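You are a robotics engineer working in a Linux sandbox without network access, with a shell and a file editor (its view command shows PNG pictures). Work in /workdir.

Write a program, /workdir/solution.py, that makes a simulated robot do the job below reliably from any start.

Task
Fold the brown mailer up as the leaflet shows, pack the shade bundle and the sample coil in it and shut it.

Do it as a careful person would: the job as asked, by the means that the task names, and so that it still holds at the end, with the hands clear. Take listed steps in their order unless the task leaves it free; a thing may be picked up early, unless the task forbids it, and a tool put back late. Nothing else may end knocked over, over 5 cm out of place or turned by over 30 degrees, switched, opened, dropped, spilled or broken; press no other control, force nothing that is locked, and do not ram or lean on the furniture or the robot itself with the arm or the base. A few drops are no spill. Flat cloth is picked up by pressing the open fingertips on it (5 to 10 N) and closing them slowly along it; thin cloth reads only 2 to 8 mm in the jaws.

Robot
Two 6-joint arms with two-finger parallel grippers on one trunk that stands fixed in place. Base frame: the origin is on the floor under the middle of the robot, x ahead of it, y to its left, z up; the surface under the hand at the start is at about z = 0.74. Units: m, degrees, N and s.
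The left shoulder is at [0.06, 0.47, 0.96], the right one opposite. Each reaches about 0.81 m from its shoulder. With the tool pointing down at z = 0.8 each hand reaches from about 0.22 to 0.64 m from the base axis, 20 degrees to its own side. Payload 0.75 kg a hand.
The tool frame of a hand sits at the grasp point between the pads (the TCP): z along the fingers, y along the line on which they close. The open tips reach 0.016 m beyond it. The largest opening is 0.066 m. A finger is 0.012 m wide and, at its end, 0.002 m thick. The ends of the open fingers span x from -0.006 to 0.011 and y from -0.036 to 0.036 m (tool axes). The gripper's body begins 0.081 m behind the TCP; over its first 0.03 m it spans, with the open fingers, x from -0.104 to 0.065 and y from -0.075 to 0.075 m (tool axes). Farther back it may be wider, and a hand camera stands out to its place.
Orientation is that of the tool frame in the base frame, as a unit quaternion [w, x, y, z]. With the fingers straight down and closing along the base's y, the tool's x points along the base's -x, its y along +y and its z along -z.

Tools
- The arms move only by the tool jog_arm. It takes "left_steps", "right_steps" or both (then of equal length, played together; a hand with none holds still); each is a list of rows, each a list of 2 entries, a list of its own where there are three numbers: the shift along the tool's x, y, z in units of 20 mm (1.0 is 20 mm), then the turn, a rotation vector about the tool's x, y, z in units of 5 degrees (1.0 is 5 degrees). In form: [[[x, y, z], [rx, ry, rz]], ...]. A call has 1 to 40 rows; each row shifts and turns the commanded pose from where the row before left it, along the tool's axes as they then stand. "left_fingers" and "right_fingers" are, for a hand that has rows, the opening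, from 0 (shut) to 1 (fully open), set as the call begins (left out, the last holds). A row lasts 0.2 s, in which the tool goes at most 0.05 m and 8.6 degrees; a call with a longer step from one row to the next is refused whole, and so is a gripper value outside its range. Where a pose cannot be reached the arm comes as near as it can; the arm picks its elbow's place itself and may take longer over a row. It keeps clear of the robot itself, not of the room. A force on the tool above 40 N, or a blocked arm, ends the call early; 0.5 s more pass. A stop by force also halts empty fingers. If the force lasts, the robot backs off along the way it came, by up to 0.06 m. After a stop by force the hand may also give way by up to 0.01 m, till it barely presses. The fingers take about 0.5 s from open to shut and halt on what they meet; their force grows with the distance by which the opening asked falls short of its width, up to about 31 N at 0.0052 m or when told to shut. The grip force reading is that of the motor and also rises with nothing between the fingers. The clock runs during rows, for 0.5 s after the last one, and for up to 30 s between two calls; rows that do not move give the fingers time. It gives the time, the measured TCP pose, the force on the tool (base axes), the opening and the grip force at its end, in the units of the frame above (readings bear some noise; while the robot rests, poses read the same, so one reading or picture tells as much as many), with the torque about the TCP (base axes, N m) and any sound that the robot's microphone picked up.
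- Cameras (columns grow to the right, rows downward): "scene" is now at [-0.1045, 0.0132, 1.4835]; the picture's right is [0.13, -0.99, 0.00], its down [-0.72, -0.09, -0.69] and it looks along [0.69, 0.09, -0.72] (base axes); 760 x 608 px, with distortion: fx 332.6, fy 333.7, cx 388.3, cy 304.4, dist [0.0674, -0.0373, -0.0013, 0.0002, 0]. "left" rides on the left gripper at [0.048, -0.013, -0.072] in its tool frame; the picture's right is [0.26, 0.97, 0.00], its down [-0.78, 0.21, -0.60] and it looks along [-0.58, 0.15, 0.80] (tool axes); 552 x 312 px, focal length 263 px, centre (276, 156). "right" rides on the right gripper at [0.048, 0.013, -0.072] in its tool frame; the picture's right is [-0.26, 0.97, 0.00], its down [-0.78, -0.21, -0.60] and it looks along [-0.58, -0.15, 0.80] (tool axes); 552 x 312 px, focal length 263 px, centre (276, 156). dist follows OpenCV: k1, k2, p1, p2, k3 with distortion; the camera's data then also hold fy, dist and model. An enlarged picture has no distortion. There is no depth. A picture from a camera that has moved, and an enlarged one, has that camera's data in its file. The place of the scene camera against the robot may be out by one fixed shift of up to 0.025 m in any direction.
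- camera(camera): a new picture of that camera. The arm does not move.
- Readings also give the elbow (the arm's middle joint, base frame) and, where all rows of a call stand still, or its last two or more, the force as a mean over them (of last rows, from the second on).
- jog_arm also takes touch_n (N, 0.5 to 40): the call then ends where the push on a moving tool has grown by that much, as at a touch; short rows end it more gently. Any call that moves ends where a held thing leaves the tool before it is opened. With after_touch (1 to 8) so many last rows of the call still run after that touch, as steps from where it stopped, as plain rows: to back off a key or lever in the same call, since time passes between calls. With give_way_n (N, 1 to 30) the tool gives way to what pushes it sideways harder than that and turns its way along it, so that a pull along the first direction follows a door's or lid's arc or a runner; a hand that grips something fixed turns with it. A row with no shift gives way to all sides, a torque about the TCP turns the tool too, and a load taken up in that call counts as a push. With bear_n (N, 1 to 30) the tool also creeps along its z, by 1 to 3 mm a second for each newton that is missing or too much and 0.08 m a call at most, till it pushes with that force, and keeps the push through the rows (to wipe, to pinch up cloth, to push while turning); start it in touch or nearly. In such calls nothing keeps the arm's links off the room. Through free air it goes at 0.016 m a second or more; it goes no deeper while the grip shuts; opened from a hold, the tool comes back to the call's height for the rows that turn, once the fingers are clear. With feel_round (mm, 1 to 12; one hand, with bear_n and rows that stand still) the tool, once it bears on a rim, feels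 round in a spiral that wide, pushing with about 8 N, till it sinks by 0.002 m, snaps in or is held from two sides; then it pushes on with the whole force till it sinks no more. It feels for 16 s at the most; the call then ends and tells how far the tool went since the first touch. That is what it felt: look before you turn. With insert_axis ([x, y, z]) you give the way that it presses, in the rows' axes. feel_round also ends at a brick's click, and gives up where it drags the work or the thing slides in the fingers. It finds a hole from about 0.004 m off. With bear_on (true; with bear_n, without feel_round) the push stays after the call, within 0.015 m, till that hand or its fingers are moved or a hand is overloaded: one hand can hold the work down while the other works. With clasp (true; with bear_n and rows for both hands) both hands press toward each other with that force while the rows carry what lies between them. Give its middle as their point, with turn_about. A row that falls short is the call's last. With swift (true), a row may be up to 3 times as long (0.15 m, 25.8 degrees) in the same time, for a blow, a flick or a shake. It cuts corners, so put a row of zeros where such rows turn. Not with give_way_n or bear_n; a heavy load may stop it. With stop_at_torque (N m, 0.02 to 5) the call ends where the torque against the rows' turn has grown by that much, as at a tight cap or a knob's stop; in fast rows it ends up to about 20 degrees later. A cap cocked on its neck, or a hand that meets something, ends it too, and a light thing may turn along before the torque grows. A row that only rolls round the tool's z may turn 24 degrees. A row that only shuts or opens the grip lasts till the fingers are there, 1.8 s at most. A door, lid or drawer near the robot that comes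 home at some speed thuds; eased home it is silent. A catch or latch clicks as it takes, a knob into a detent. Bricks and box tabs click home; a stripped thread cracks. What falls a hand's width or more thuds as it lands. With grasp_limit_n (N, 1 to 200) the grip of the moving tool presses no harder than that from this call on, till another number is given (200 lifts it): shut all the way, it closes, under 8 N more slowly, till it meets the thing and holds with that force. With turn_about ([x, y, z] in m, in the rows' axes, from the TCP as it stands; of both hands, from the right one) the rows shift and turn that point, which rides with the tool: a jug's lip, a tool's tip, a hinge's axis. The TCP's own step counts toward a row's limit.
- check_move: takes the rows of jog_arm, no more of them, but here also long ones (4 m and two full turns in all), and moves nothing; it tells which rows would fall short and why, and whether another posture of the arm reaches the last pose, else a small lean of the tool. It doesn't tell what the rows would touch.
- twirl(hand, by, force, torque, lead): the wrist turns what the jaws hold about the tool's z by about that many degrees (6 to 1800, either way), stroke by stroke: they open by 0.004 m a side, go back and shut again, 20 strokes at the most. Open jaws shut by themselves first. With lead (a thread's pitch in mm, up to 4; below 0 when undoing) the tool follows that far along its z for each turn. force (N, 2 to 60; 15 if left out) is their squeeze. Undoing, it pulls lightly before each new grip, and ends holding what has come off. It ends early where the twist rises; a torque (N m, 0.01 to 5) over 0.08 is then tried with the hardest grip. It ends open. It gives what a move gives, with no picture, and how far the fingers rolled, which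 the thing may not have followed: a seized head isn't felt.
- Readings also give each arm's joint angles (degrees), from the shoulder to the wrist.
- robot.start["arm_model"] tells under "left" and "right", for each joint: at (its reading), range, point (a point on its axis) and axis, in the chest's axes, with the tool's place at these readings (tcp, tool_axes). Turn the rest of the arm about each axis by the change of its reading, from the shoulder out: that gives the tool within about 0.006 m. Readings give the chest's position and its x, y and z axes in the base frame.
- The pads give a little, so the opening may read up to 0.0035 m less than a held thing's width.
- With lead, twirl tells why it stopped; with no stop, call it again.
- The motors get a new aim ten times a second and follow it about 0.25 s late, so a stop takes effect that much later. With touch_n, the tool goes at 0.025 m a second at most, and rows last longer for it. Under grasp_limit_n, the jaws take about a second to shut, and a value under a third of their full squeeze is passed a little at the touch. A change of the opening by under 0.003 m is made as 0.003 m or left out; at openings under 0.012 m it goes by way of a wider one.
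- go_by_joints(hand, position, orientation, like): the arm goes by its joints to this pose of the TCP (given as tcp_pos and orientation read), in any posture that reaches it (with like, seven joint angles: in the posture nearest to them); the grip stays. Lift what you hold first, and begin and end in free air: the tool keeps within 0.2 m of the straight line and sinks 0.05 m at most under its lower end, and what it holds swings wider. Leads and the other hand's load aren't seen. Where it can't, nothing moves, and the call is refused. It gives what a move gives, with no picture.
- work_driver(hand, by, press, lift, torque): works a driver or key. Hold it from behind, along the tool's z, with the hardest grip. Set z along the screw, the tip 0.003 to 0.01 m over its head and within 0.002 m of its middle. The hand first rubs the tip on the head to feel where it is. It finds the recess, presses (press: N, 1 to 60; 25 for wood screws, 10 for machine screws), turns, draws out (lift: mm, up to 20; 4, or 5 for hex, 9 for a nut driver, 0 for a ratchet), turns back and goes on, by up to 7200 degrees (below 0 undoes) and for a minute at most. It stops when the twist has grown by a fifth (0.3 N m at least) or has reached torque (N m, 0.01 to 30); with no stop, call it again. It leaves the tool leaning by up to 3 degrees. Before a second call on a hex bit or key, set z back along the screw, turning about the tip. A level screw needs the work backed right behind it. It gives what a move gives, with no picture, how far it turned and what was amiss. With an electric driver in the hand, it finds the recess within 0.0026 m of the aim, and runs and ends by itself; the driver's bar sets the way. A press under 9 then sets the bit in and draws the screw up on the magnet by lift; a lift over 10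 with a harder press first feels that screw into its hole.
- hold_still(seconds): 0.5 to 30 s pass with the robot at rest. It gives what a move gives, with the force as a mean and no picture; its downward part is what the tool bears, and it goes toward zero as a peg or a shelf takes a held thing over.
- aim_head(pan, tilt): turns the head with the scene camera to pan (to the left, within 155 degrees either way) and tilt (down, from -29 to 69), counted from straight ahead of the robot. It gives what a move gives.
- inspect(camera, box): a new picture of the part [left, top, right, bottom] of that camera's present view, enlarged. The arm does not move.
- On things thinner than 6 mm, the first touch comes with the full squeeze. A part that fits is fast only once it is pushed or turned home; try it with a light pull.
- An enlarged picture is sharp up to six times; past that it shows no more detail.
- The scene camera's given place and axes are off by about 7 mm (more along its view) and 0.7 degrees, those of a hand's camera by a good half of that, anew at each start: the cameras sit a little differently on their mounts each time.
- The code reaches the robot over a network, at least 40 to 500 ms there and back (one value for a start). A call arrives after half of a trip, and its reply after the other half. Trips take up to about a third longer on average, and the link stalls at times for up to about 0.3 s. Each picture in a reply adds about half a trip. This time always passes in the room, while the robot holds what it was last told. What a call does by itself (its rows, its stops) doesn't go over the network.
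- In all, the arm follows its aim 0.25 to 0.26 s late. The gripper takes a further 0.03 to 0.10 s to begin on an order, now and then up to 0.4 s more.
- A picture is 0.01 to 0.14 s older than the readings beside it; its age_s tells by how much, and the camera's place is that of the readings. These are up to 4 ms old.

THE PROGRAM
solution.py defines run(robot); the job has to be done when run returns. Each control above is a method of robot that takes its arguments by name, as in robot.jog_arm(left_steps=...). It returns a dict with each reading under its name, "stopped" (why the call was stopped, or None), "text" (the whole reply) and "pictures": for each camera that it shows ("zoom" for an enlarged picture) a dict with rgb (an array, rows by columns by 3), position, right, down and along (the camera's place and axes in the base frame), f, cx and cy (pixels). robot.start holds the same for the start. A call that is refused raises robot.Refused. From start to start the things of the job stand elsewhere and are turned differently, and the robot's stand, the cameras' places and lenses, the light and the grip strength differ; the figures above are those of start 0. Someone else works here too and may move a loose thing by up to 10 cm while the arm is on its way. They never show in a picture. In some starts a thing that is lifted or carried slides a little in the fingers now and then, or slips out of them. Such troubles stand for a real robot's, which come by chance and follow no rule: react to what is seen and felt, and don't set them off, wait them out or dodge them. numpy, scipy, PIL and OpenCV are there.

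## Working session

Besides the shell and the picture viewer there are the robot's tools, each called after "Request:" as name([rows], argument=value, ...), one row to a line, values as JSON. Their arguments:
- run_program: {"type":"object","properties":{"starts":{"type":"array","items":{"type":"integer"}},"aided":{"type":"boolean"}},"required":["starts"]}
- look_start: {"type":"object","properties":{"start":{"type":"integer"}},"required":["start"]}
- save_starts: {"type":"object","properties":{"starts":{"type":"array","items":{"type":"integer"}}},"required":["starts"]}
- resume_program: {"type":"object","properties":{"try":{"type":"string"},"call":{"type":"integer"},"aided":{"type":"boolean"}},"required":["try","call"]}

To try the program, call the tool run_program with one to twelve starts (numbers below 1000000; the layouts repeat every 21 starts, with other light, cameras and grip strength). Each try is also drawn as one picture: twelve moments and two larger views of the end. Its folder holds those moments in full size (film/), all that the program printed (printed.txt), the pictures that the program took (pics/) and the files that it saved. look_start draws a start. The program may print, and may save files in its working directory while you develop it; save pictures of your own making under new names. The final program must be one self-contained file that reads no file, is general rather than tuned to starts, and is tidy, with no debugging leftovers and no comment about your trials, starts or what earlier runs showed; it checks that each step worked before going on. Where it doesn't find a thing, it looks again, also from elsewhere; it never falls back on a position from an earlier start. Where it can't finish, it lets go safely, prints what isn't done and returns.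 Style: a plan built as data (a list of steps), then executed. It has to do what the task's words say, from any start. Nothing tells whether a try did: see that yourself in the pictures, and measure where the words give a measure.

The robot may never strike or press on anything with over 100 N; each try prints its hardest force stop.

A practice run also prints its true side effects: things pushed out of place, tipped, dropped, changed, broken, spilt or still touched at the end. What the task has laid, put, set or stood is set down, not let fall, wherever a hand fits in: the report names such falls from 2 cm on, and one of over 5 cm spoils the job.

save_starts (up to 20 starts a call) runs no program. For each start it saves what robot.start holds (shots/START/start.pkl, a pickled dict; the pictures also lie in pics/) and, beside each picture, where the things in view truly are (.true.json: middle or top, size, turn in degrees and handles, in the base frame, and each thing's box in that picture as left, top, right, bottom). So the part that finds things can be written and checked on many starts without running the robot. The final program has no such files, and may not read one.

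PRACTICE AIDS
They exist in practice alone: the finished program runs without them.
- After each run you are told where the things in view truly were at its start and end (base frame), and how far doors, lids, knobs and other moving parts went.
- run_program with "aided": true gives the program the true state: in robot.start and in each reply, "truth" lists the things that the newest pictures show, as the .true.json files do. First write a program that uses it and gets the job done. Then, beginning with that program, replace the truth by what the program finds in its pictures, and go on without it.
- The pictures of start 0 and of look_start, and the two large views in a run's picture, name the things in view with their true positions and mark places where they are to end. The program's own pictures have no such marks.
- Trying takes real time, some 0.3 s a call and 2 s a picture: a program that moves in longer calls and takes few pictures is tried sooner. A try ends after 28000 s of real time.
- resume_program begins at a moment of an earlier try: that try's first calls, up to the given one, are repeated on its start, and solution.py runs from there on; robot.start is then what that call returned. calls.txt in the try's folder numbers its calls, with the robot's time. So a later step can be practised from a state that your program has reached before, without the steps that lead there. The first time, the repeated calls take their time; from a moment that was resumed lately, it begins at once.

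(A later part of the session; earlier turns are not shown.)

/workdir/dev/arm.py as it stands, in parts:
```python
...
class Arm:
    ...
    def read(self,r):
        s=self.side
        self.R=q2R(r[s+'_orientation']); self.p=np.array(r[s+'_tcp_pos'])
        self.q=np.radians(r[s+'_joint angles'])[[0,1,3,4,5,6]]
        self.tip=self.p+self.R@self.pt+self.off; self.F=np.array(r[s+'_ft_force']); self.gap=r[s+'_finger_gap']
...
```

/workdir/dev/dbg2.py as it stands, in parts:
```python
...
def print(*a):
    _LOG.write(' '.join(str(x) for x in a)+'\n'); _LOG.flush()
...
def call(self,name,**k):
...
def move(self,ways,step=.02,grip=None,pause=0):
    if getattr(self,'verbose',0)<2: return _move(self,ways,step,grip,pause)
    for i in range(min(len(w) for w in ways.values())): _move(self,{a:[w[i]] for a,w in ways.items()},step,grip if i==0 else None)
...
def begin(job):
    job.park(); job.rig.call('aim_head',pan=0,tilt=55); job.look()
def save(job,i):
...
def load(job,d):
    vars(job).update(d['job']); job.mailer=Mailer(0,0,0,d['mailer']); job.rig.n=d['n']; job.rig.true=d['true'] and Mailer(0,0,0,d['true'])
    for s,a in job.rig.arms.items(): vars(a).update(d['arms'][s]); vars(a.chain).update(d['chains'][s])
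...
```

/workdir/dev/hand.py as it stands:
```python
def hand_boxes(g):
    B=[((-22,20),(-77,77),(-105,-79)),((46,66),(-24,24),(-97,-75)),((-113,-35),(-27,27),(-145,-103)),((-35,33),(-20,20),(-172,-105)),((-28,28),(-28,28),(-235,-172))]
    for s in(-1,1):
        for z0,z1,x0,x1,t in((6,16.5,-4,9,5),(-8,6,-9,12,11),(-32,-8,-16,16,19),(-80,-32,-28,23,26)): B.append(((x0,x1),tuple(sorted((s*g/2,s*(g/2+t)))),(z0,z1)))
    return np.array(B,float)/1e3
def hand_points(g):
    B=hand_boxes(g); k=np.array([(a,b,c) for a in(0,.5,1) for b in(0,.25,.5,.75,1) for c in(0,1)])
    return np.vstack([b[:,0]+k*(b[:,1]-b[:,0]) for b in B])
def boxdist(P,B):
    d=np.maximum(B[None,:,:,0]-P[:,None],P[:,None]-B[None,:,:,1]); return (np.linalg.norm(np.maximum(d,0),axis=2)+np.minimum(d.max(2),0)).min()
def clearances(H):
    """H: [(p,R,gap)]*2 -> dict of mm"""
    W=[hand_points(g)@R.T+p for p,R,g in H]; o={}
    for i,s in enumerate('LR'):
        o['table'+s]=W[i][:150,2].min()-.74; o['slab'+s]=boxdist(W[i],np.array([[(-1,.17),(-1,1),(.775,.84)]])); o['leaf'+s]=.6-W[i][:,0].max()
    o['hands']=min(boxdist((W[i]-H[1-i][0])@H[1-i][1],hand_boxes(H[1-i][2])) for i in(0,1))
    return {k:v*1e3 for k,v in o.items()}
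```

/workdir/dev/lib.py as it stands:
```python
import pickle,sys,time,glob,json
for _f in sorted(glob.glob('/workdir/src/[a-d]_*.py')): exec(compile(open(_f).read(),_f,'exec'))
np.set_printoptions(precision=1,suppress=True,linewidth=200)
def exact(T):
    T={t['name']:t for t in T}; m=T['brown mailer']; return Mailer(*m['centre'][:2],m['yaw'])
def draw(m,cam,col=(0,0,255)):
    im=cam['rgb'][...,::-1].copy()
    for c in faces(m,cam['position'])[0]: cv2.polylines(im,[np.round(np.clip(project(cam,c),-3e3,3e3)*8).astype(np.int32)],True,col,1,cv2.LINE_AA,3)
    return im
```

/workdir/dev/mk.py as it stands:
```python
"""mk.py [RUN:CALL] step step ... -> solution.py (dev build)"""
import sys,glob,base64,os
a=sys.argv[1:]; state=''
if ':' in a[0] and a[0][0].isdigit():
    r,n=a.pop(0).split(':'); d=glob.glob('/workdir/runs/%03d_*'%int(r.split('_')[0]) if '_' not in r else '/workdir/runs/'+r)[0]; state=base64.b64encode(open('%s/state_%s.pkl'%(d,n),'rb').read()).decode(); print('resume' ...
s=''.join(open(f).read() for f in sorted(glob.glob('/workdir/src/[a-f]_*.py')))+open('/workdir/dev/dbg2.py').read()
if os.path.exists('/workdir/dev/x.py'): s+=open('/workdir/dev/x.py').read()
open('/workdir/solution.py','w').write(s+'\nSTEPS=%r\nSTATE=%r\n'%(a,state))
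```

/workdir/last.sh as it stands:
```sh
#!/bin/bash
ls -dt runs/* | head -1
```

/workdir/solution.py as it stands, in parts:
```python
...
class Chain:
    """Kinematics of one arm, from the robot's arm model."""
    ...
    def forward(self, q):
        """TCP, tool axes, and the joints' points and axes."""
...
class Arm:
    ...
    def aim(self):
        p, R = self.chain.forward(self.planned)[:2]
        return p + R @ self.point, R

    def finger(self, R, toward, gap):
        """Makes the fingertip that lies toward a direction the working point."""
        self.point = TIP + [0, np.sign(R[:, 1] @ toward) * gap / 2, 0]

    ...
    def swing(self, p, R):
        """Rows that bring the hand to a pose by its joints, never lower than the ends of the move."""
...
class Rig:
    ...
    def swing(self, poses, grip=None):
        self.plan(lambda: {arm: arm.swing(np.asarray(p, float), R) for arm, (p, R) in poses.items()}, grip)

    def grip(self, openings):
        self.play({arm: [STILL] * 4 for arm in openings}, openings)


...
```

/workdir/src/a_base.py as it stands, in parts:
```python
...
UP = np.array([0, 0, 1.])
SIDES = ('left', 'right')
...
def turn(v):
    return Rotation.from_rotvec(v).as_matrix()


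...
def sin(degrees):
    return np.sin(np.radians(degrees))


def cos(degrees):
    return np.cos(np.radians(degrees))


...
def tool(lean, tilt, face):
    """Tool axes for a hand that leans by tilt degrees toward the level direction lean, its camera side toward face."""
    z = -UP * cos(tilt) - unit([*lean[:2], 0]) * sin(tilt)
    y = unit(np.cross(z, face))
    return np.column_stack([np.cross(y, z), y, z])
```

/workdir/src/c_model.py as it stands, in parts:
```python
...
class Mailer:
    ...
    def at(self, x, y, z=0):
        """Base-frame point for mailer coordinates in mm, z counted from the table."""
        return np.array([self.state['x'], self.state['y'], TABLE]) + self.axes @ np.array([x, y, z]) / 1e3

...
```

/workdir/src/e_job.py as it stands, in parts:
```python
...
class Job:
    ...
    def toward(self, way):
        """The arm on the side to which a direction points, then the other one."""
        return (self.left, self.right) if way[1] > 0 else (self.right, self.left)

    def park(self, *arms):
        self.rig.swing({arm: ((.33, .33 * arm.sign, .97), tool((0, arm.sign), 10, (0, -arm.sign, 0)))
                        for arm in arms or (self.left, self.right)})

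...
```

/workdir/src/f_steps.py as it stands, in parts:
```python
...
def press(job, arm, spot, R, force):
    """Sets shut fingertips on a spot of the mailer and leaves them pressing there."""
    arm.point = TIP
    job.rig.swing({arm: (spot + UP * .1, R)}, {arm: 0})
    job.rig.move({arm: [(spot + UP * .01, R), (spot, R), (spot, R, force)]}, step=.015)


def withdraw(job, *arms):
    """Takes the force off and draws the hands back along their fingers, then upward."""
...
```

```bash
cd /workdir; grep -h "^cal" runs/034*/log.txt; cat > dev/t9.py <<'E'
exec(open('dev/lib.py').read()); np.set_printoptions(precision=2)
for st in (2,5,12):
    R=pickle.load(open('runs/034_start%d/rec.pkl'%st,'rb')); S=pickle.load(open('shots/%d/start.pkl'%st,'rb'))
    for h in SIDES:
        c=Chain(S,h); r=[x for x in R if x[1]==h and (x[0]>41 or x[7]==4==x[8]) and x[8]<40]
        E=np.degrees([x[3]-x[2] for x in r]); D=np.array([x[4] for x in r]); T=np.array([(c.forward(x[3])[0]-c.forward(x[2])[0])*1e3 for x in r])
        o=[]
        for j in range(6):
            A=np.c_[np.ones(len(r)),D[:,j]]; k=np.linalg.lstsq(A,E[:,j],rcond=None)[0]; o.append([*k,np.std(E[:,j]-A@k)])
        print(st,h[0],'tip',T.mean(0),T.std(0),'const',np.array(o)[:,0],'dir',np.array(o)[:,1],'res',np.array(o)[:,2])
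        if st==2 and h=='right':
            for x,e,t in zip(r,E,T): print('   ',x[0],x[7],x[8],e,x[4].round(),t.round(1),x[5][1].round(2),x[9])
E
python3 dev/t9.py
```

```text
cal 1066 [0.5 1.4] [array([-1. , -0.3,  0.2,  2.4,  0.6, -1.4]), array([ 0.4,  0.5, -1. , -0.5,  0.9,  0. ])]
cal 856 [0.5 1.3] [array([ 0.8, -0.1,  0.2, -1.2, -0.7,  5.5]), array([ 0.4,  0.3, -0.6, -1.5,  0.9, -0.7])]
cal 1042 [0.6 2.1] [array([-0.5,  0.3, -1. , -0.1,  2.2, -2.8]), array([-0.3, -0.6,  0.6,  1.3, -0.8, -3.3])]
2 l tip [-0.65  1.01 -1.98] [0.62 0.51 0.45] const [-0.04  0.16  0.18  0.08 -0.04 -0.05] dir [ 0.02 -0.07 -0.08  0.12  0.01  0.01] res [0.08 0.1  0.17 0.24 0.16 0.28]
2 r tip [-2.23 -0.96 -1.72] [0.89 0.59 0.76] const [ 0.06  0.02  0.37  0.17 -0.04 -0.13] dir [ 0.05 -0.05 -0.07 -0.03  0.05  0.03] res [0.07 0.12 0.19 0.22 0.18 0.28]
    24 4 4 [ 0.12 -0.05  0.34 -0.03 -0.03 -0.1 ] [ 1.  1. -1. -1.  1. -1.] [-1.7 -0.6 -1.3] 1.11 [-3.8 -4.2 -0.1]
    27 4 4 [-0.06  0.13  0.42  0.26 -0.34 -0.04] [-1.  1.  1.  1. -1.  1.] [-1.  -1.1 -3.2] 1.12 [0.4 1.  0.6]
    30 4 4 [-0.07 -0.02  0.37  0.15 -0.35  0.04] [-1. -1.  1.  1. -1. -1.] [-0.2 -0.9 -1.5] 1.1 [ 3.3  4.2 -1.3]
    33 4 4 [ 0.03 -0.2   0.53  0.09 -0.11  0.09] [ 1. -1.  1. -1. -1.  1.] [-1.8 -1.7 -0.8] 1.06 [ 1.1  1.  -1.6]
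    36 4 4 [ 0.01  0.13  0.27  0.07 -0.13  0.38] [-1. -1.  1.  1. -1.  1.] [-1.1 -1.4 -2.6] 0.98 [ 2.5  0.9 -2.2]
    39 4 4 [-0.    0.07  0.12 -0.07  0.12 -0.11] [-1. -1. -1. -1.  1. -1.] [-1.1 -0.9 -1. ] 0.96 [ 0.9  1.  -2.3]
    43 0 2 [ 0.14 -0.09  0.31  0.06  0.01  0.27] [ 1.  1. -1. -0. -1.  1.] [-2.3 -0.5 -0.7] 0.92 [-2.5 -4.3  1.4]
    44 0 3 [ 0.08 -0.05  0.5   0.25 -0.34 -0.11] [-1. -1.  1.  1.  1. -1.] [-2.2 -0.6 -1.6] 0.91 [ 4.5  3.8 -1.8]
    45 0 1 [ 0.06  0.1   0.44  0.13  0.16 -0.03] [ 1. -1.  1. -1.  1.  1.] [-3.4 -1.9 -2.7] 0.91 [ 2.7  1.9 -2.8]
    46 0 3 [ 0.09  0.11  0.15  0.12  0.1  -0.01] [ 1. -1.  1. -1. -1.  1.] [-1.8 -0.4 -1.5] 0.89 [ 5.2  3.7 -1.9]
    47 4 4 [ 0.09  0.01  0.15  0.02  0.1  -0.01] [ 1. -1.  1. -1. -1.  1.] [-1.5 -0.4 -0.7] 0.89 [ 4.3  3.9 -1.4]
    48 0 2 [ 0.19 -0.17  0.54  0.04 -0.23 -0.05] [-1.  1. -1.  1. -1. -1.] [-2.8 -0.8 -1. ] 0.91 [-3.9 -2.7  1. ]
    49 0 3 [ 0.04  0.35 -0.15  0.12  0.3  -0.06] [-1. -1.  1.  1. -1. -1.] [-1.1 -0.  -2. ] 0.88 [ 3.7  4.2 -2. ]
    50 0 2 [ 0.11  0.14  0.29  0.16 -0.15 -0.06] [ 1. -1.  1. -1.  1.  1.] [-2.1 -0.4 -2.2] 0.87 [ 2.8  3.5 -3. ]
    51 0 1 [ 0.15 -0.06  0.27  0.06  0.16  0.18] [ 1. -0. -1. -1.  1.  1.] [-2.6 -0.6 -0.8] 0.88 [-1.8 -2.8 -1.2]
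    52 4 4 [ 0.15 -0.06  0.17  0.06  0.26  0.18] [ 1. -0. -1. -1.  1.  1.] [-2.4 -0.3 -0.4] 0.88 [-1.9 -2.8  0.4]
    54 0 2 [-0.09  0.02  0.59  0.5  -0.02 -0.46] [-1.  1. -1. -1.  1.  1.] [-2.5 -1.9 -2.1] 0.84 [-3.7 -2.1  1.1]
    55 0 3 [-0.02  0.32  0.19  0.42  0.19 -0.62] [-1. -1.  1.  1.  1. -1.] [-1.7 -0.3 -2.3] 0.77 [ 3.3  2.  -1.9]
    56 0 2 [-0.04 -0.06  0.32 -0.13  0.15 -0.01] [-1.  1. -1.  1.  1. -1.] [-2.2 -1.1 -0.8] 0.79 [-2.8 -1.4  1.1]
    57 0 2 [ 0.04 -0.15  0.73  0.44 -0.15 -0.62] [ 1.  1. -1. -1.  1.  1.] [-3.3 -1.7 -1.7] 0.82 [-3.4 -2.8  0.9]
    58 4 4 [ 0.04  0.05  0.53  0.34  0.15 -0.52] [ 1.  1. -1. -1.  1.  1.] [-3.5 -0.9 -2. ] 0.82 [-3.1 -1.9  2.1]
    59 0 3 [ 0.04  0.1   0.5   0.05 -0.21 -0.13] [ 1.  1.  1.  1. -1. -1.] [-2.9 -2.1 -3. ] 0.79 [4.  0.7 0.2]
    60 0 2 [ 0.11 -0.06  0.55  0.07 -0.12  0.04] [ 1. -1. -1. -1.  1.  1.] [-3.3 -1.5 -2. ] 0.78 [-1.3 -1.  -3.8]
    61 0 2 [ 0.01 -0.05  0.8   0.96 -0.31 -0.62] [-1.  1. -1. -1.  1.  1.] [-2.7 -1.8 -2.2] 0.8 [-3.5 -1.5  1.1]
    62 0 1 [ 0.22  0.05  0.53  0.13 -0.13 -0.52] [ 1.  1. -1.  1. -1.  0.] [-3.9 -0.7 -2.6] 0.8 [-2.8 -2.3  1.2]
    63 4 4 [ 0.22  0.05  0.43  0.23 -0.13 -0.42] [ 1.  1. -1.  1. -1.  0.] [-3.2 -0.3 -2.1] 0.8 [-2.4 -2.8  1.5]
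5 l tip [-1.08  0.99 -2.32] [0.44 0.48 0.87] const [ 0.01  0.18  0.19  0.02 -0.06 -0.03] dir [ 0.03 -0.1  -0.02  0.07 -0.02  0.11] res [0.06 0.12 0.17 0.11 0.19 0.14]
5 r tip [-1.69 -0.82 -1.75] [0.8  0.7  0.56] const [ 0.04  0.07  0.24  0.01 -0.05  0.09] dir [ 0.   -0.06 -0.07  0.1  -0.09  0.02] res [0.1  0.09 0.12 0.27 0.16 0.33]
12 l tip [-0.53  0.45 -1.45] [0.75 0.73 0.51] const [ 0.01  0.14  0.09 -0.09 -0.02 -0.05] dir [ 0.04 -0.05 -0.13  0.03  0.03  0.08] res [0.09 0.1  0.17 0.21 0.15 0.23]
12 r tip [-1.35 -0.26 -2.08] [0.85 0.61 0.49] const [ 0.06  0.22  0.11  0.09 -0.02 -0.14] dir [-0.04 -0.03 -0.09 -0.02  0.   -0.1 ] res [0.08 0.09 0.17 0.25 0.19 0.29]
```

```bash
cd /workdir; python3 - <<'E'
s=open('src/b_arm.py').read()
s=s.replace('''    def grip(self, openings):''','''    def anchor(self, arm):
        """Sends the planned command as an absolute pose, so that later rows start from a known one."""
        p, R = arm.command
        x, y, z, w = Rotation.from_matrix(R).as_quat().tolist()
        self.call('go_by_joints', hand=arm.side, position=p.tolist(), orientation=[w, x, y, z],
                  like=np.degrees(np.insert(arm.q, 2, 0)).tolist())

    def grip(self, openings):''')
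open('src/b_arm.py','w').write(s)
s=open('dev/dbg2.py').read()
s=s.replace("    job.park(); job.rig.call('aim_head'","    job.park(); job.rig.anchor(job.left); job.rig.anchor(job.right); job.rig.call('aim_head'")
open('dev/dbg2.py','w').write(s)
E
cat > dev/x.py <<'E'
def hold_front(job):
    m=job.mailer; holder,worker=job.toward(m.way(0,1))
    press(job,holder,m.at(-25*holder.sign,20,3),tool(m.way(0,1),42,m.way(0,-1)),m.way(0,-5,-22))
def trial(job,tilt,pre,top=40,x=-25,follow=0,tan=2,step=.012):
    m=job.mailer=job.rig.true or job.mailer; holder,arm=job.toward(m.way(0,1)); x*=holder.sign; out=m.way(0,-1); r=.0572; hinge=m.at(x,-51.5,0)
    R=tool(out,tilt,m.way(-holder.sign,0)); arm.finger(R,out,.066)
    e=hinge+out*r
    job.rig.swing({arm:(e+out*.012+UP*.06,R)},{arm:1})
    job.rig.move({arm:[(e+out*.01+UP*.01,R),(e+out*.008,R),(e+out*.008,R,-UP*4)]},step=.015)
    job.rig.move({arm:[(e+out*.003,R,-UP*4-out*2),(e,R,-UP*4-out*3),(e,R,-UP*2-out*pre)]},step=.004)
    way=[]
    for t in range(10,top+1,10):
        R=tool(out,tilt-t*follow,m.way(-holder.sign,0))
        u=out*cos(t)+UP*sin(t); n=-out*sin(t)+UP*cos(t); way.append((hinge+u*r,R,-u*pre+n*tan))
    job.rig.move({arm:way},step=step)
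    job.rig.move({arm:[(arm.aim[0]+out*.03,R)]})
    withdraw(job,arm)
E
python3 dev/mk.py begin calibrate lay_crosswise hold_front 'trial(job,8,10)!'; python3 dev/fake.py 2 | tail -3
```

```text
== trial(job,8,10)
    J5l=25@36 tableL=14@36
   saved 41
```

Request:
run_program(starts=[2], aided=true)

```text
start 2: the program ran to its end; ended at 172 s after 63 calls; force stops 0; side effects: mailer is still touched; picture: runs/035_start2/film.png
truly, at the start (base frame, m): brown mailer middle [0.341, -0.035, 0.741], turned -90.0 degrees; shade bundle middle [0.622, -0.321, 0.748], turned -50.0 degrees; brown mailer inside top [0.345, -0.035, 0.743], turned -90.0 degrees; sample coil middle [0.448, 0.323, 0.749], turned 30.0 degrees; brown mailer right inner wall middle [0.342, -0.223, 0.741], turned to -0.0 degrees (shut 90.0, open 0.0); brown mailer right wall top middle [0.342, -0.191, 0.741], turned to -0.0 degrees (shut 90.0, open 0.0); brown mailer right outer wall middle [0.342, -0.158, 0.741], turned to -0.0 degrees (shut 90.0, open 0.0); brown mailer right back ear middle [0.421, -0.147, 0.741], turned to 0.0 degrees (shut 90.0, open 0.0); brown mailer left wall top middle [0.341, 0.121, 0.741], turned to -0.0 degrees (shut 90.0, open 0.0); brown mailer right front ear middle [0.262, -0.147, 0.741], turned to -0.0 degrees (shut 90.0, open 0.0); brown mailer left inner wall middle [0.341, 0.153, 0.741], turned to -0.0 degrees (shut 90.0, open 0.0); brown mailer left outer wall middle [0.341, 0.088, 0.741], turned to -0.0 degrees (shut 90.0, open 0.0); brown mailer left front ear middle [0.262, 0.077, 0.741], turned to -0.0 degrees (shut 90.0, open 0.0); brown mailer left back ear middle [0.421, 0.078, 0.741], turned to 0.0 degrees (shut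 90.0, open 0.0); brown mailer right lid wing middle [0.502, -0.138, 0.741], turned to 0.0 degrees (shut 90.0, open 0.0); brown mailer back wall middle [0.423, -0.035, 0.741], turned to -0.0 degrees (shut 90.0, open 0.0)
truly, at the end (base frame, m): brown mailer middle [0.356, -0.045, 0.741], turned -4.0 degrees; shade bundle middle [0.622, -0.321, 0.748], turned -50.0 degrees; brown mailer inside top [0.357, -0.041, 0.743], turned -4.0 degrees; sample coil middle [0.448, 0.323, 0.749], turned 30.0 degrees; brown mailer back wall middle [0.362, 0.036, 0.741], turned to 0.0 degrees (shut 90.0, open 0.0); brown mailer left back ear middle [0.25, 0.042, 0.742], turned to 0.1 degrees (shut 90.0, open 0.0); brown mailer left outer wall middle [0.234, -0.036, 0.742], turned to 0.0 degrees (shut 90.0, open 0.0); brown mailer front wall middle [0.351, -0.126, 0.742], turned to 0.0 degrees (shut 90.0, open 0.0); brown mailer lid middle [0.368, 0.115, 0.742], turned to 0.0 degrees (shut 90.0, open 0.0); brown mailer left wall top middle [0.201, -0.034, 0.742], turned to -0.0 degrees (shut 90.0, open 0.0); brown mailer left front ear middle [0.238, -0.117, 0.742], turned to 0.1 degrees (shut 90.0, open 0.0); brown mailer right back ear middle [0.474, 0.026, 0.742], turned to 0.1 degrees (shut 90.0, open 0.0); brown mailer left lid wing middle [0.265, 0.122, 0.742], turned to 0.1 degrees (shut 90.0, open 0.0); brown mailer right outer wall middle [0.479, -0.054, 0.741], turned to 0.0 degrees (shut 90.0, open 0.0); brown mailer left inner wall middle [0.169, -0.032, 0.742], turned to -0.0 degrees (shut 90.0, open 0.0); brown mailer right front ear middle [0.463, -0.133, 0.742], turned to 0.1 degrees (shut 90.0, open 0.0)
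truly, parts that move: brown mailer right inner wall turns from 90 (shut) to 0 (open) degrees: -0 at the start, -0 to -0 on the way, 0 at the end; brown mailer right wall top turns from 90 (shut) to 0 (open) degrees: -0 at the start, -0 to 0.1 on the way, 0.1 at the end; brown mailer right outer wall turns from 90 (shut) to 0 (open) degrees: -0 at the start, -0 to -0 on the way, 0 at the end; brown mailer right back ear turns from 90 (shut) to 0 (open) degrees: 0 at the start, 0 to 0.1 on the way, 0.1 at the end; brown mailer left wall top turns from 90 (shut) to 0 (open) degrees: -0 at the start, -0 to -0 on the way, -0 at the end; brown mailer right front ear turns from 90 (shut) to 0 (open) degrees: -0 at the start, -0 to 0.1 on the way, 0.1 at the end; brown mailer left inner wall turns from 90 (shut) to 0 (open) degrees: -0 at the start, -0 to -0 on the way, -0 at the end; brown mailer left outer wall turns from 90 (shut) to 0 (open) degrees: -0 at the start, -0 to 0.1 on the way, 0 at the end
```

```bash
cd /workdir; cat $(./last.sh)/log.txt
```

```text
== begin
[5] look M(341,-35,-89.7) 
   saved 5
== calibrate
cal 865 [0.4 1.3] [array([ 0.8, -0.1,  0.2, -1.2, -0.7,  5.5]), array([ 0.4,  0.3, -0.5, -1.6,  0.8, -0.6])]
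   saved 43
== lay_crosswise
[47] look M(343,-48,-30.0) 
[51] look M(349,-44,-13.0) 
[55] look M(356,-44,-4.3) 
   saved 55
== hold_front
   saved 57
== trial(job,8,10)
[58] r [ -26 -122 60] e[-1 -1 0] F[-3 -3 2] M(356,-45,-4.3) 
[59] r [ -27 -120 -1] e[-2 -3 -1] F[-1 -3 6] M(356,-45,-4.3) 
[60] r [ -26 -109 0] e[-1 -1 0] F[ -3 -14 -2] M(356,-45,-4.3) 
[61] r [-35 -82 36] e[-9 13 -1] F[-1 0 -3] M(356,-45,-4.0) 
[62] r [ -25 -126 36] e[ 0 0 -1] F[ 3 4 -2] M(356,-45,-4.0) 
[63] r [ -26 -134 137] e[-1 -2 -2] F[ 1 0 -4] M(356,-45,-4.0) 
   saved 63
```

```bash
cd /workdir; cat >> dev/x.py <<'E'
def probe(job,tilt,pre,x=-25,roll=0,tan=0,side=0,down=4):
    m=job.mailer=job.rig.true or job.mailer; holder,arm=job.toward(m.way(0,1)); x*=holder.sign; out=m.way(0,-1); r=.0572; hinge=m.at(x,-51.5,0)
    R=turn(UP*np.radians(roll))@turn(out*np.radians(side))@tool(out,tilt,m.way(-holder.sign,0)); arm.finger(R,out,.066)
    e=hinge+out*r
    job.rig.swing({arm:(e+out*.012+UP*.03,R)},{arm:1})
    job.rig.move({arm:[(e+out*.01+UP*.01,R),(e+out*.008,R),(e+out*.008,R,-UP*down),(e+out*.003,R,-UP*down-out*2),(e,R,-UP*down-out*3),(e,R,-UP*2-out*pre)]},step=.008)
    def st():
        m=job.rig.true; t=(arm.tip-m.at(0,0))@m.axes*1e3; return '(%.1f %.1f w%.1f)'%(t[1],t[2],57.2*sin(m['front']))
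    o=st()
    for t in (2,4,7,10,13):
        u=out*cos(t)+UP*sin(t); n=-out*sin(t)+UP*cos(t); job.rig.move({arm:[(hinge+u*r,R,-u*pre+n*(tan+t*.1))]},step=.01); o+=st()
        if t>5 and job.rig.true['front']<.3: break
    else:
        job.rig.call('hold_still',seconds=3); o+=st()
    print(o)
    job.rig.move({arm:[(arm.aim[0]+out*.02,R)]})
E
python3 dev/mk.py 35:57 'probe(job,8,10)' 'probe(job,8,16)' 'probe(job,8,5)' 'probe(job,20,10)' 'probe(job,35,10)' 'probe(job,4,10)' 'probe(job,8,10,roll=20)'  'probe(job,8,10,down=10)'
```

```text
resume runs/035_start2 57
```

Request:
resume_program(try="runs/035_start2", call=57, aided=true)

```text
start 2: the program ran to its end; ended at 286 s after 72 calls; force stops 0; side effects: mailer is still touched; picture: runs/036_start2/film.png
truly, at the start (base frame, m): brown mailer middle [0.341, -0.035, 0.741], turned -90.0 degrees; shade bundle middle [0.622, -0.321, 0.748], turned -50.0 degrees; brown mailer inside top [0.345, -0.035, 0.743], turned -90.0 degrees; sample coil middle [0.448, 0.323, 0.749], turned 30.0 degrees; brown mailer right inner wall middle [0.342, -0.223, 0.741], turned to -0.0 degrees (shut 90.0, open 0.0); brown mailer right wall top middle [0.342, -0.191, 0.741], turned to -0.0 degrees (shut 90.0, open 0.0); brown mailer right outer wall middle [0.342, -0.158, 0.741], turned to -0.0 degrees (shut 90.0, open 0.0); brown mailer right back ear middle [0.421, -0.147, 0.741], turned to 0.0 degrees (shut 90.0, open 0.0); brown mailer left wall top middle [0.341, 0.121, 0.741], turned to -0.0 degrees (shut 90.0, open 0.0); brown mailer right front ear middle [0.262, -0.147, 0.741], turned to -0.0 degrees (shut 90.0, open 0.0); brown mailer left inner wall middle [0.341, 0.153, 0.741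], turned to -0.0 degrees (shut 90.0, open 0.0); brown mailer left outer wall middle [0.341, 0.088, 0.741], turned to -0.0 degrees (shut 90.0, open 0.0); brown mailer left front ear middle [0.262, 0.077, 0.741], turned to -0.0 degrees (shut 90.0, open 0.0); brown mailer left back ear middle [0.421, 0.078, 0.741], turned to 0.0 degrees (shut 90.0, open 0.0); brown mailer right lid wing middle [0.502, -0.138, 0.741], turned to 0.0 degrees (shut 90.0, open 0.0); brown mailer back wall middle [0.423, -0.035, 0.741], turned to -0.0 degrees (shut 90.0, open 0.0)
truly, at the end (base frame, m): brown mailer middle [0.357, -0.045, 0.741], turned -4.0 degrees; shade bundle middle [0.622, -0.321, 0.748], turned -50.0 degrees; brown mailer inside top [0.357, -0.041, 0.743], turned -4.0 degrees; sample coil middle [0.448, 0.323, 0.749], turned 30.0 degrees; brown mailer front wall middle [0.351, -0.125, 0.742], turned to 1.1 degrees (shut 90.0, open 0.0); brown mailer back wall middle [0.362, 0.036, 0.741], turned to 0.0 degrees (shut 90.0, open 0.0); brown mailer left front ear middle [0.239, -0.116, 0.742], turned to 0.1 degrees (shut 90.0, open 0.0); brown mailer left back ear middle [0.25, 0.042, 0.742], turned to 0.1 degrees (shut 90.0, open 0.0); brown mailer left outer wall middle [0.234, -0.036, 0.742], turned to 0.1 degrees (shut 90.0, open 0.0); brown mailer lid middle [0.368, 0.115, 0.742], turned to -0.0 degrees (shut 90.0, open 0.0); brown mailer left wall top middle [0.201, -0.034, 0.742], turned to -0.0 degrees (shut 90.0, open 0.0); brown mailer right front ear middle [0.463, -0.132, 0.742], turned to 0.0 degrees (shut 90.0, open 0.0); brown mailer right back ear middle [0.474, 0.027, 0.742], turned to 0.1 degrees (shut 90.0, open 0.0); brown mailer left lid wing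 middle [0.265, 0.123, 0.742], turned to 0.1 degrees (shut 90.0, open 0.0); brown mailer right outer wall middle [0.479, -0.054, 0.741], turned to 0.0 degrees (shut 90.0, open 0.0); brown mailer left inner wall middle [0.169, -0.032, 0.742], turned to -0.0 degrees (shut 90.0, open 0.0)
truly, parts that move: brown mailer right inner wall turns from 90 (shut) to 0 (open) degrees: -0 at the start, -0 to -0 on the way, 0 at the end; brown mailer right wall top turns from 90 (shut) to 0 (open) degrees: -0 at the start, -0 to 0.1 on the way, 0.1 at the end; brown mailer right outer wall turns from 90 (shut) to 0 (open) degrees: -0 at the start, -0 to -0 on the way, 0 at the end; brown mailer right back ear turns from 90 (shut) to 0 (open) degrees: 0 at the start, 0 to 0.1 on the way, 0.1 at the end; brown mailer left wall top turns from 90 (shut) to 0 (open) degrees: -0 at the start, -0 to -0 on the way, -0 at the end; brown mailer right front ear turns from 90 (shut) to 0 (open) degrees: -0 at the start, -0 to 0.1 on the way, 0 at the end; brown mailer left inner wall turns from 90 (shut) to 0 (open) degrees: -0 at the start, -0 to -0 on the way, -0 at the end; brown mailer left outer wall turns from 90 (shut) to 0 (open) degrees: -0 at the start, -0 to 0.1 on the way, 0.1 at the end
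```

```bash
cd /workdir; grep -v saved $(./last.sh)/log.txt
```

```text
== probe(job,8,10)
(-109.3 0.6 w0.0)(-109.3 0.8 w0.1)(-109.3 1.0 w0.4)(-109.3 2.6 w2.1)(-109.1 5.0 w4.5)(-108.7 7.8 w6.9)(-108.5 8.8 w8.0)
== probe(job,8,16)
(-109.0 0.6 w0.3)(-108.8 0.8 w0.5)(-108.8 1.1 w0.8)(-108.9 2.2 w2.2)(-108.8 4.1 w3.6)(-108.4 6.9 w6.4)(-108.0 8.3 w7.7)
== probe(job,8,5)
(-109.1 0.3 w0.1)(-109.0 0.5 w0.3)(-109.0 1.7 w1.2)(-109.2 3.9 w3.5)(-104.7 9.7 w0.6)(-99.3 14.2 w0.6)(-98.2 15.3 w0.6)
== probe(job,20,10)
(-108.6 1.4 w0.6)(-108.6 1.5 w0.7)(-108.7 1.7 w0.8)(-108.5 4.5 w2.9)(-93.8 13.9 w1.1)(-93.7 16.7 w1.0)(-92.7 17.7 w1.0)
== probe(job,35,10)
(-107.8 2.7 w1.1)(-108.0 2.7 w1.0)(-107.9 3.0 w1.3)(-107.9 4.6 w2.8)(-95.5 13.8 w1.0)(-95.1 15.9 w1.0)(-94.5 17.0 w1.0)
== probe(job,4,10)
(-109.5 -0.2 w1.0)(-109.4 -0.0 w1.2)(-109.4 0.6 w1.8)(-109.3 3.1 w3.9)(-109.3 4.8 w5.9)(-109.0 7.4 w8.5)(-108.8 8.8 w9.5)
== probe(job,8,10,roll=20)
(-110.9 -0.2 w0.0)(-111.0 -0.2 w0.1)(-110.9 -0.0 w0.3)(-110.8 2.3 w2.4)(-110.7 4.5 w4.6)(-110.4 7.4 w7.5)(-109.9 8.6 w8.6)
== probe(job,8,10,down=10)
(-108.8 1.2 w0.5)(-108.7 1.3 w0.6)(-108.6 1.5 w0.7)(-108.6 3.6 w2.4)(-90.6 12.8 w1.2)(-90.4 16.3 w1.2)(-89.3 17.5 w1.1)
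```

```bash
cd /workdir; ls; ls src dev; wc -l src/* dev/*.py
```

```text
dev
last.sh
pics
runs
shots
solution.py
src
start0
dev:
arm.py
base.py
cal.pkl
dbg.py
dbg2.py
e1.py
e2.py
e3.py
e4.py
e5.py
e6.py
e7.py
e8.py
fake.py
fing.pkl
fitb.py
fitc.py
fitk.py
hand.py
lib.py
mk.py
model.py
mont.py
reach.py
rect.py
rect2.py
see.py
t1.py
t2.py
t3.py
t4.py
t5.py
t6.py
t7.py
t8.py
t9.py
x.py

src:
a_base.py
b_arm.py
c_model.py
d_see.py
e_job.py
f_steps.py
   46 src/a_base.py
  216 src/b_arm.py
   70 src/c_model.py
  174 src/d_see.py
   25 src/e_job.py
   86 src/f_steps.py
   88 dev/arm.py
   38 dev/base.py
   41 dev/dbg.py
   72 dev/dbg2.py
   25 dev/e1.py
   15 dev/e2.py
   40 dev/e3.py
    9 dev/e4.py
   28 dev/e5.py
    8 dev/e6.py
   18 dev/e7.py
   15 dev/e8.py
   39 dev/fake.py
   28 dev/fitb.py
   26 dev/fitc.py
   16 dev/fitk.py
   17 dev/hand.py
    9 dev/lib.py
    8 dev/mk.py
   59 dev/model.py
    8 dev/mont.py
    6 dev/reach.py
   18 dev/rect.py
   15 dev/rect2.py
   58 dev/see.py
   46 dev/t1.py
   15 dev/t2.py
   42 dev/t3.py
   12 dev/t4.py
   34 dev/t5.py
   20 dev/t6.py
   12 dev/t7.py
   11 dev/t8.py
   12 dev/t9.py
   33 dev/x.py
 1558 total
```

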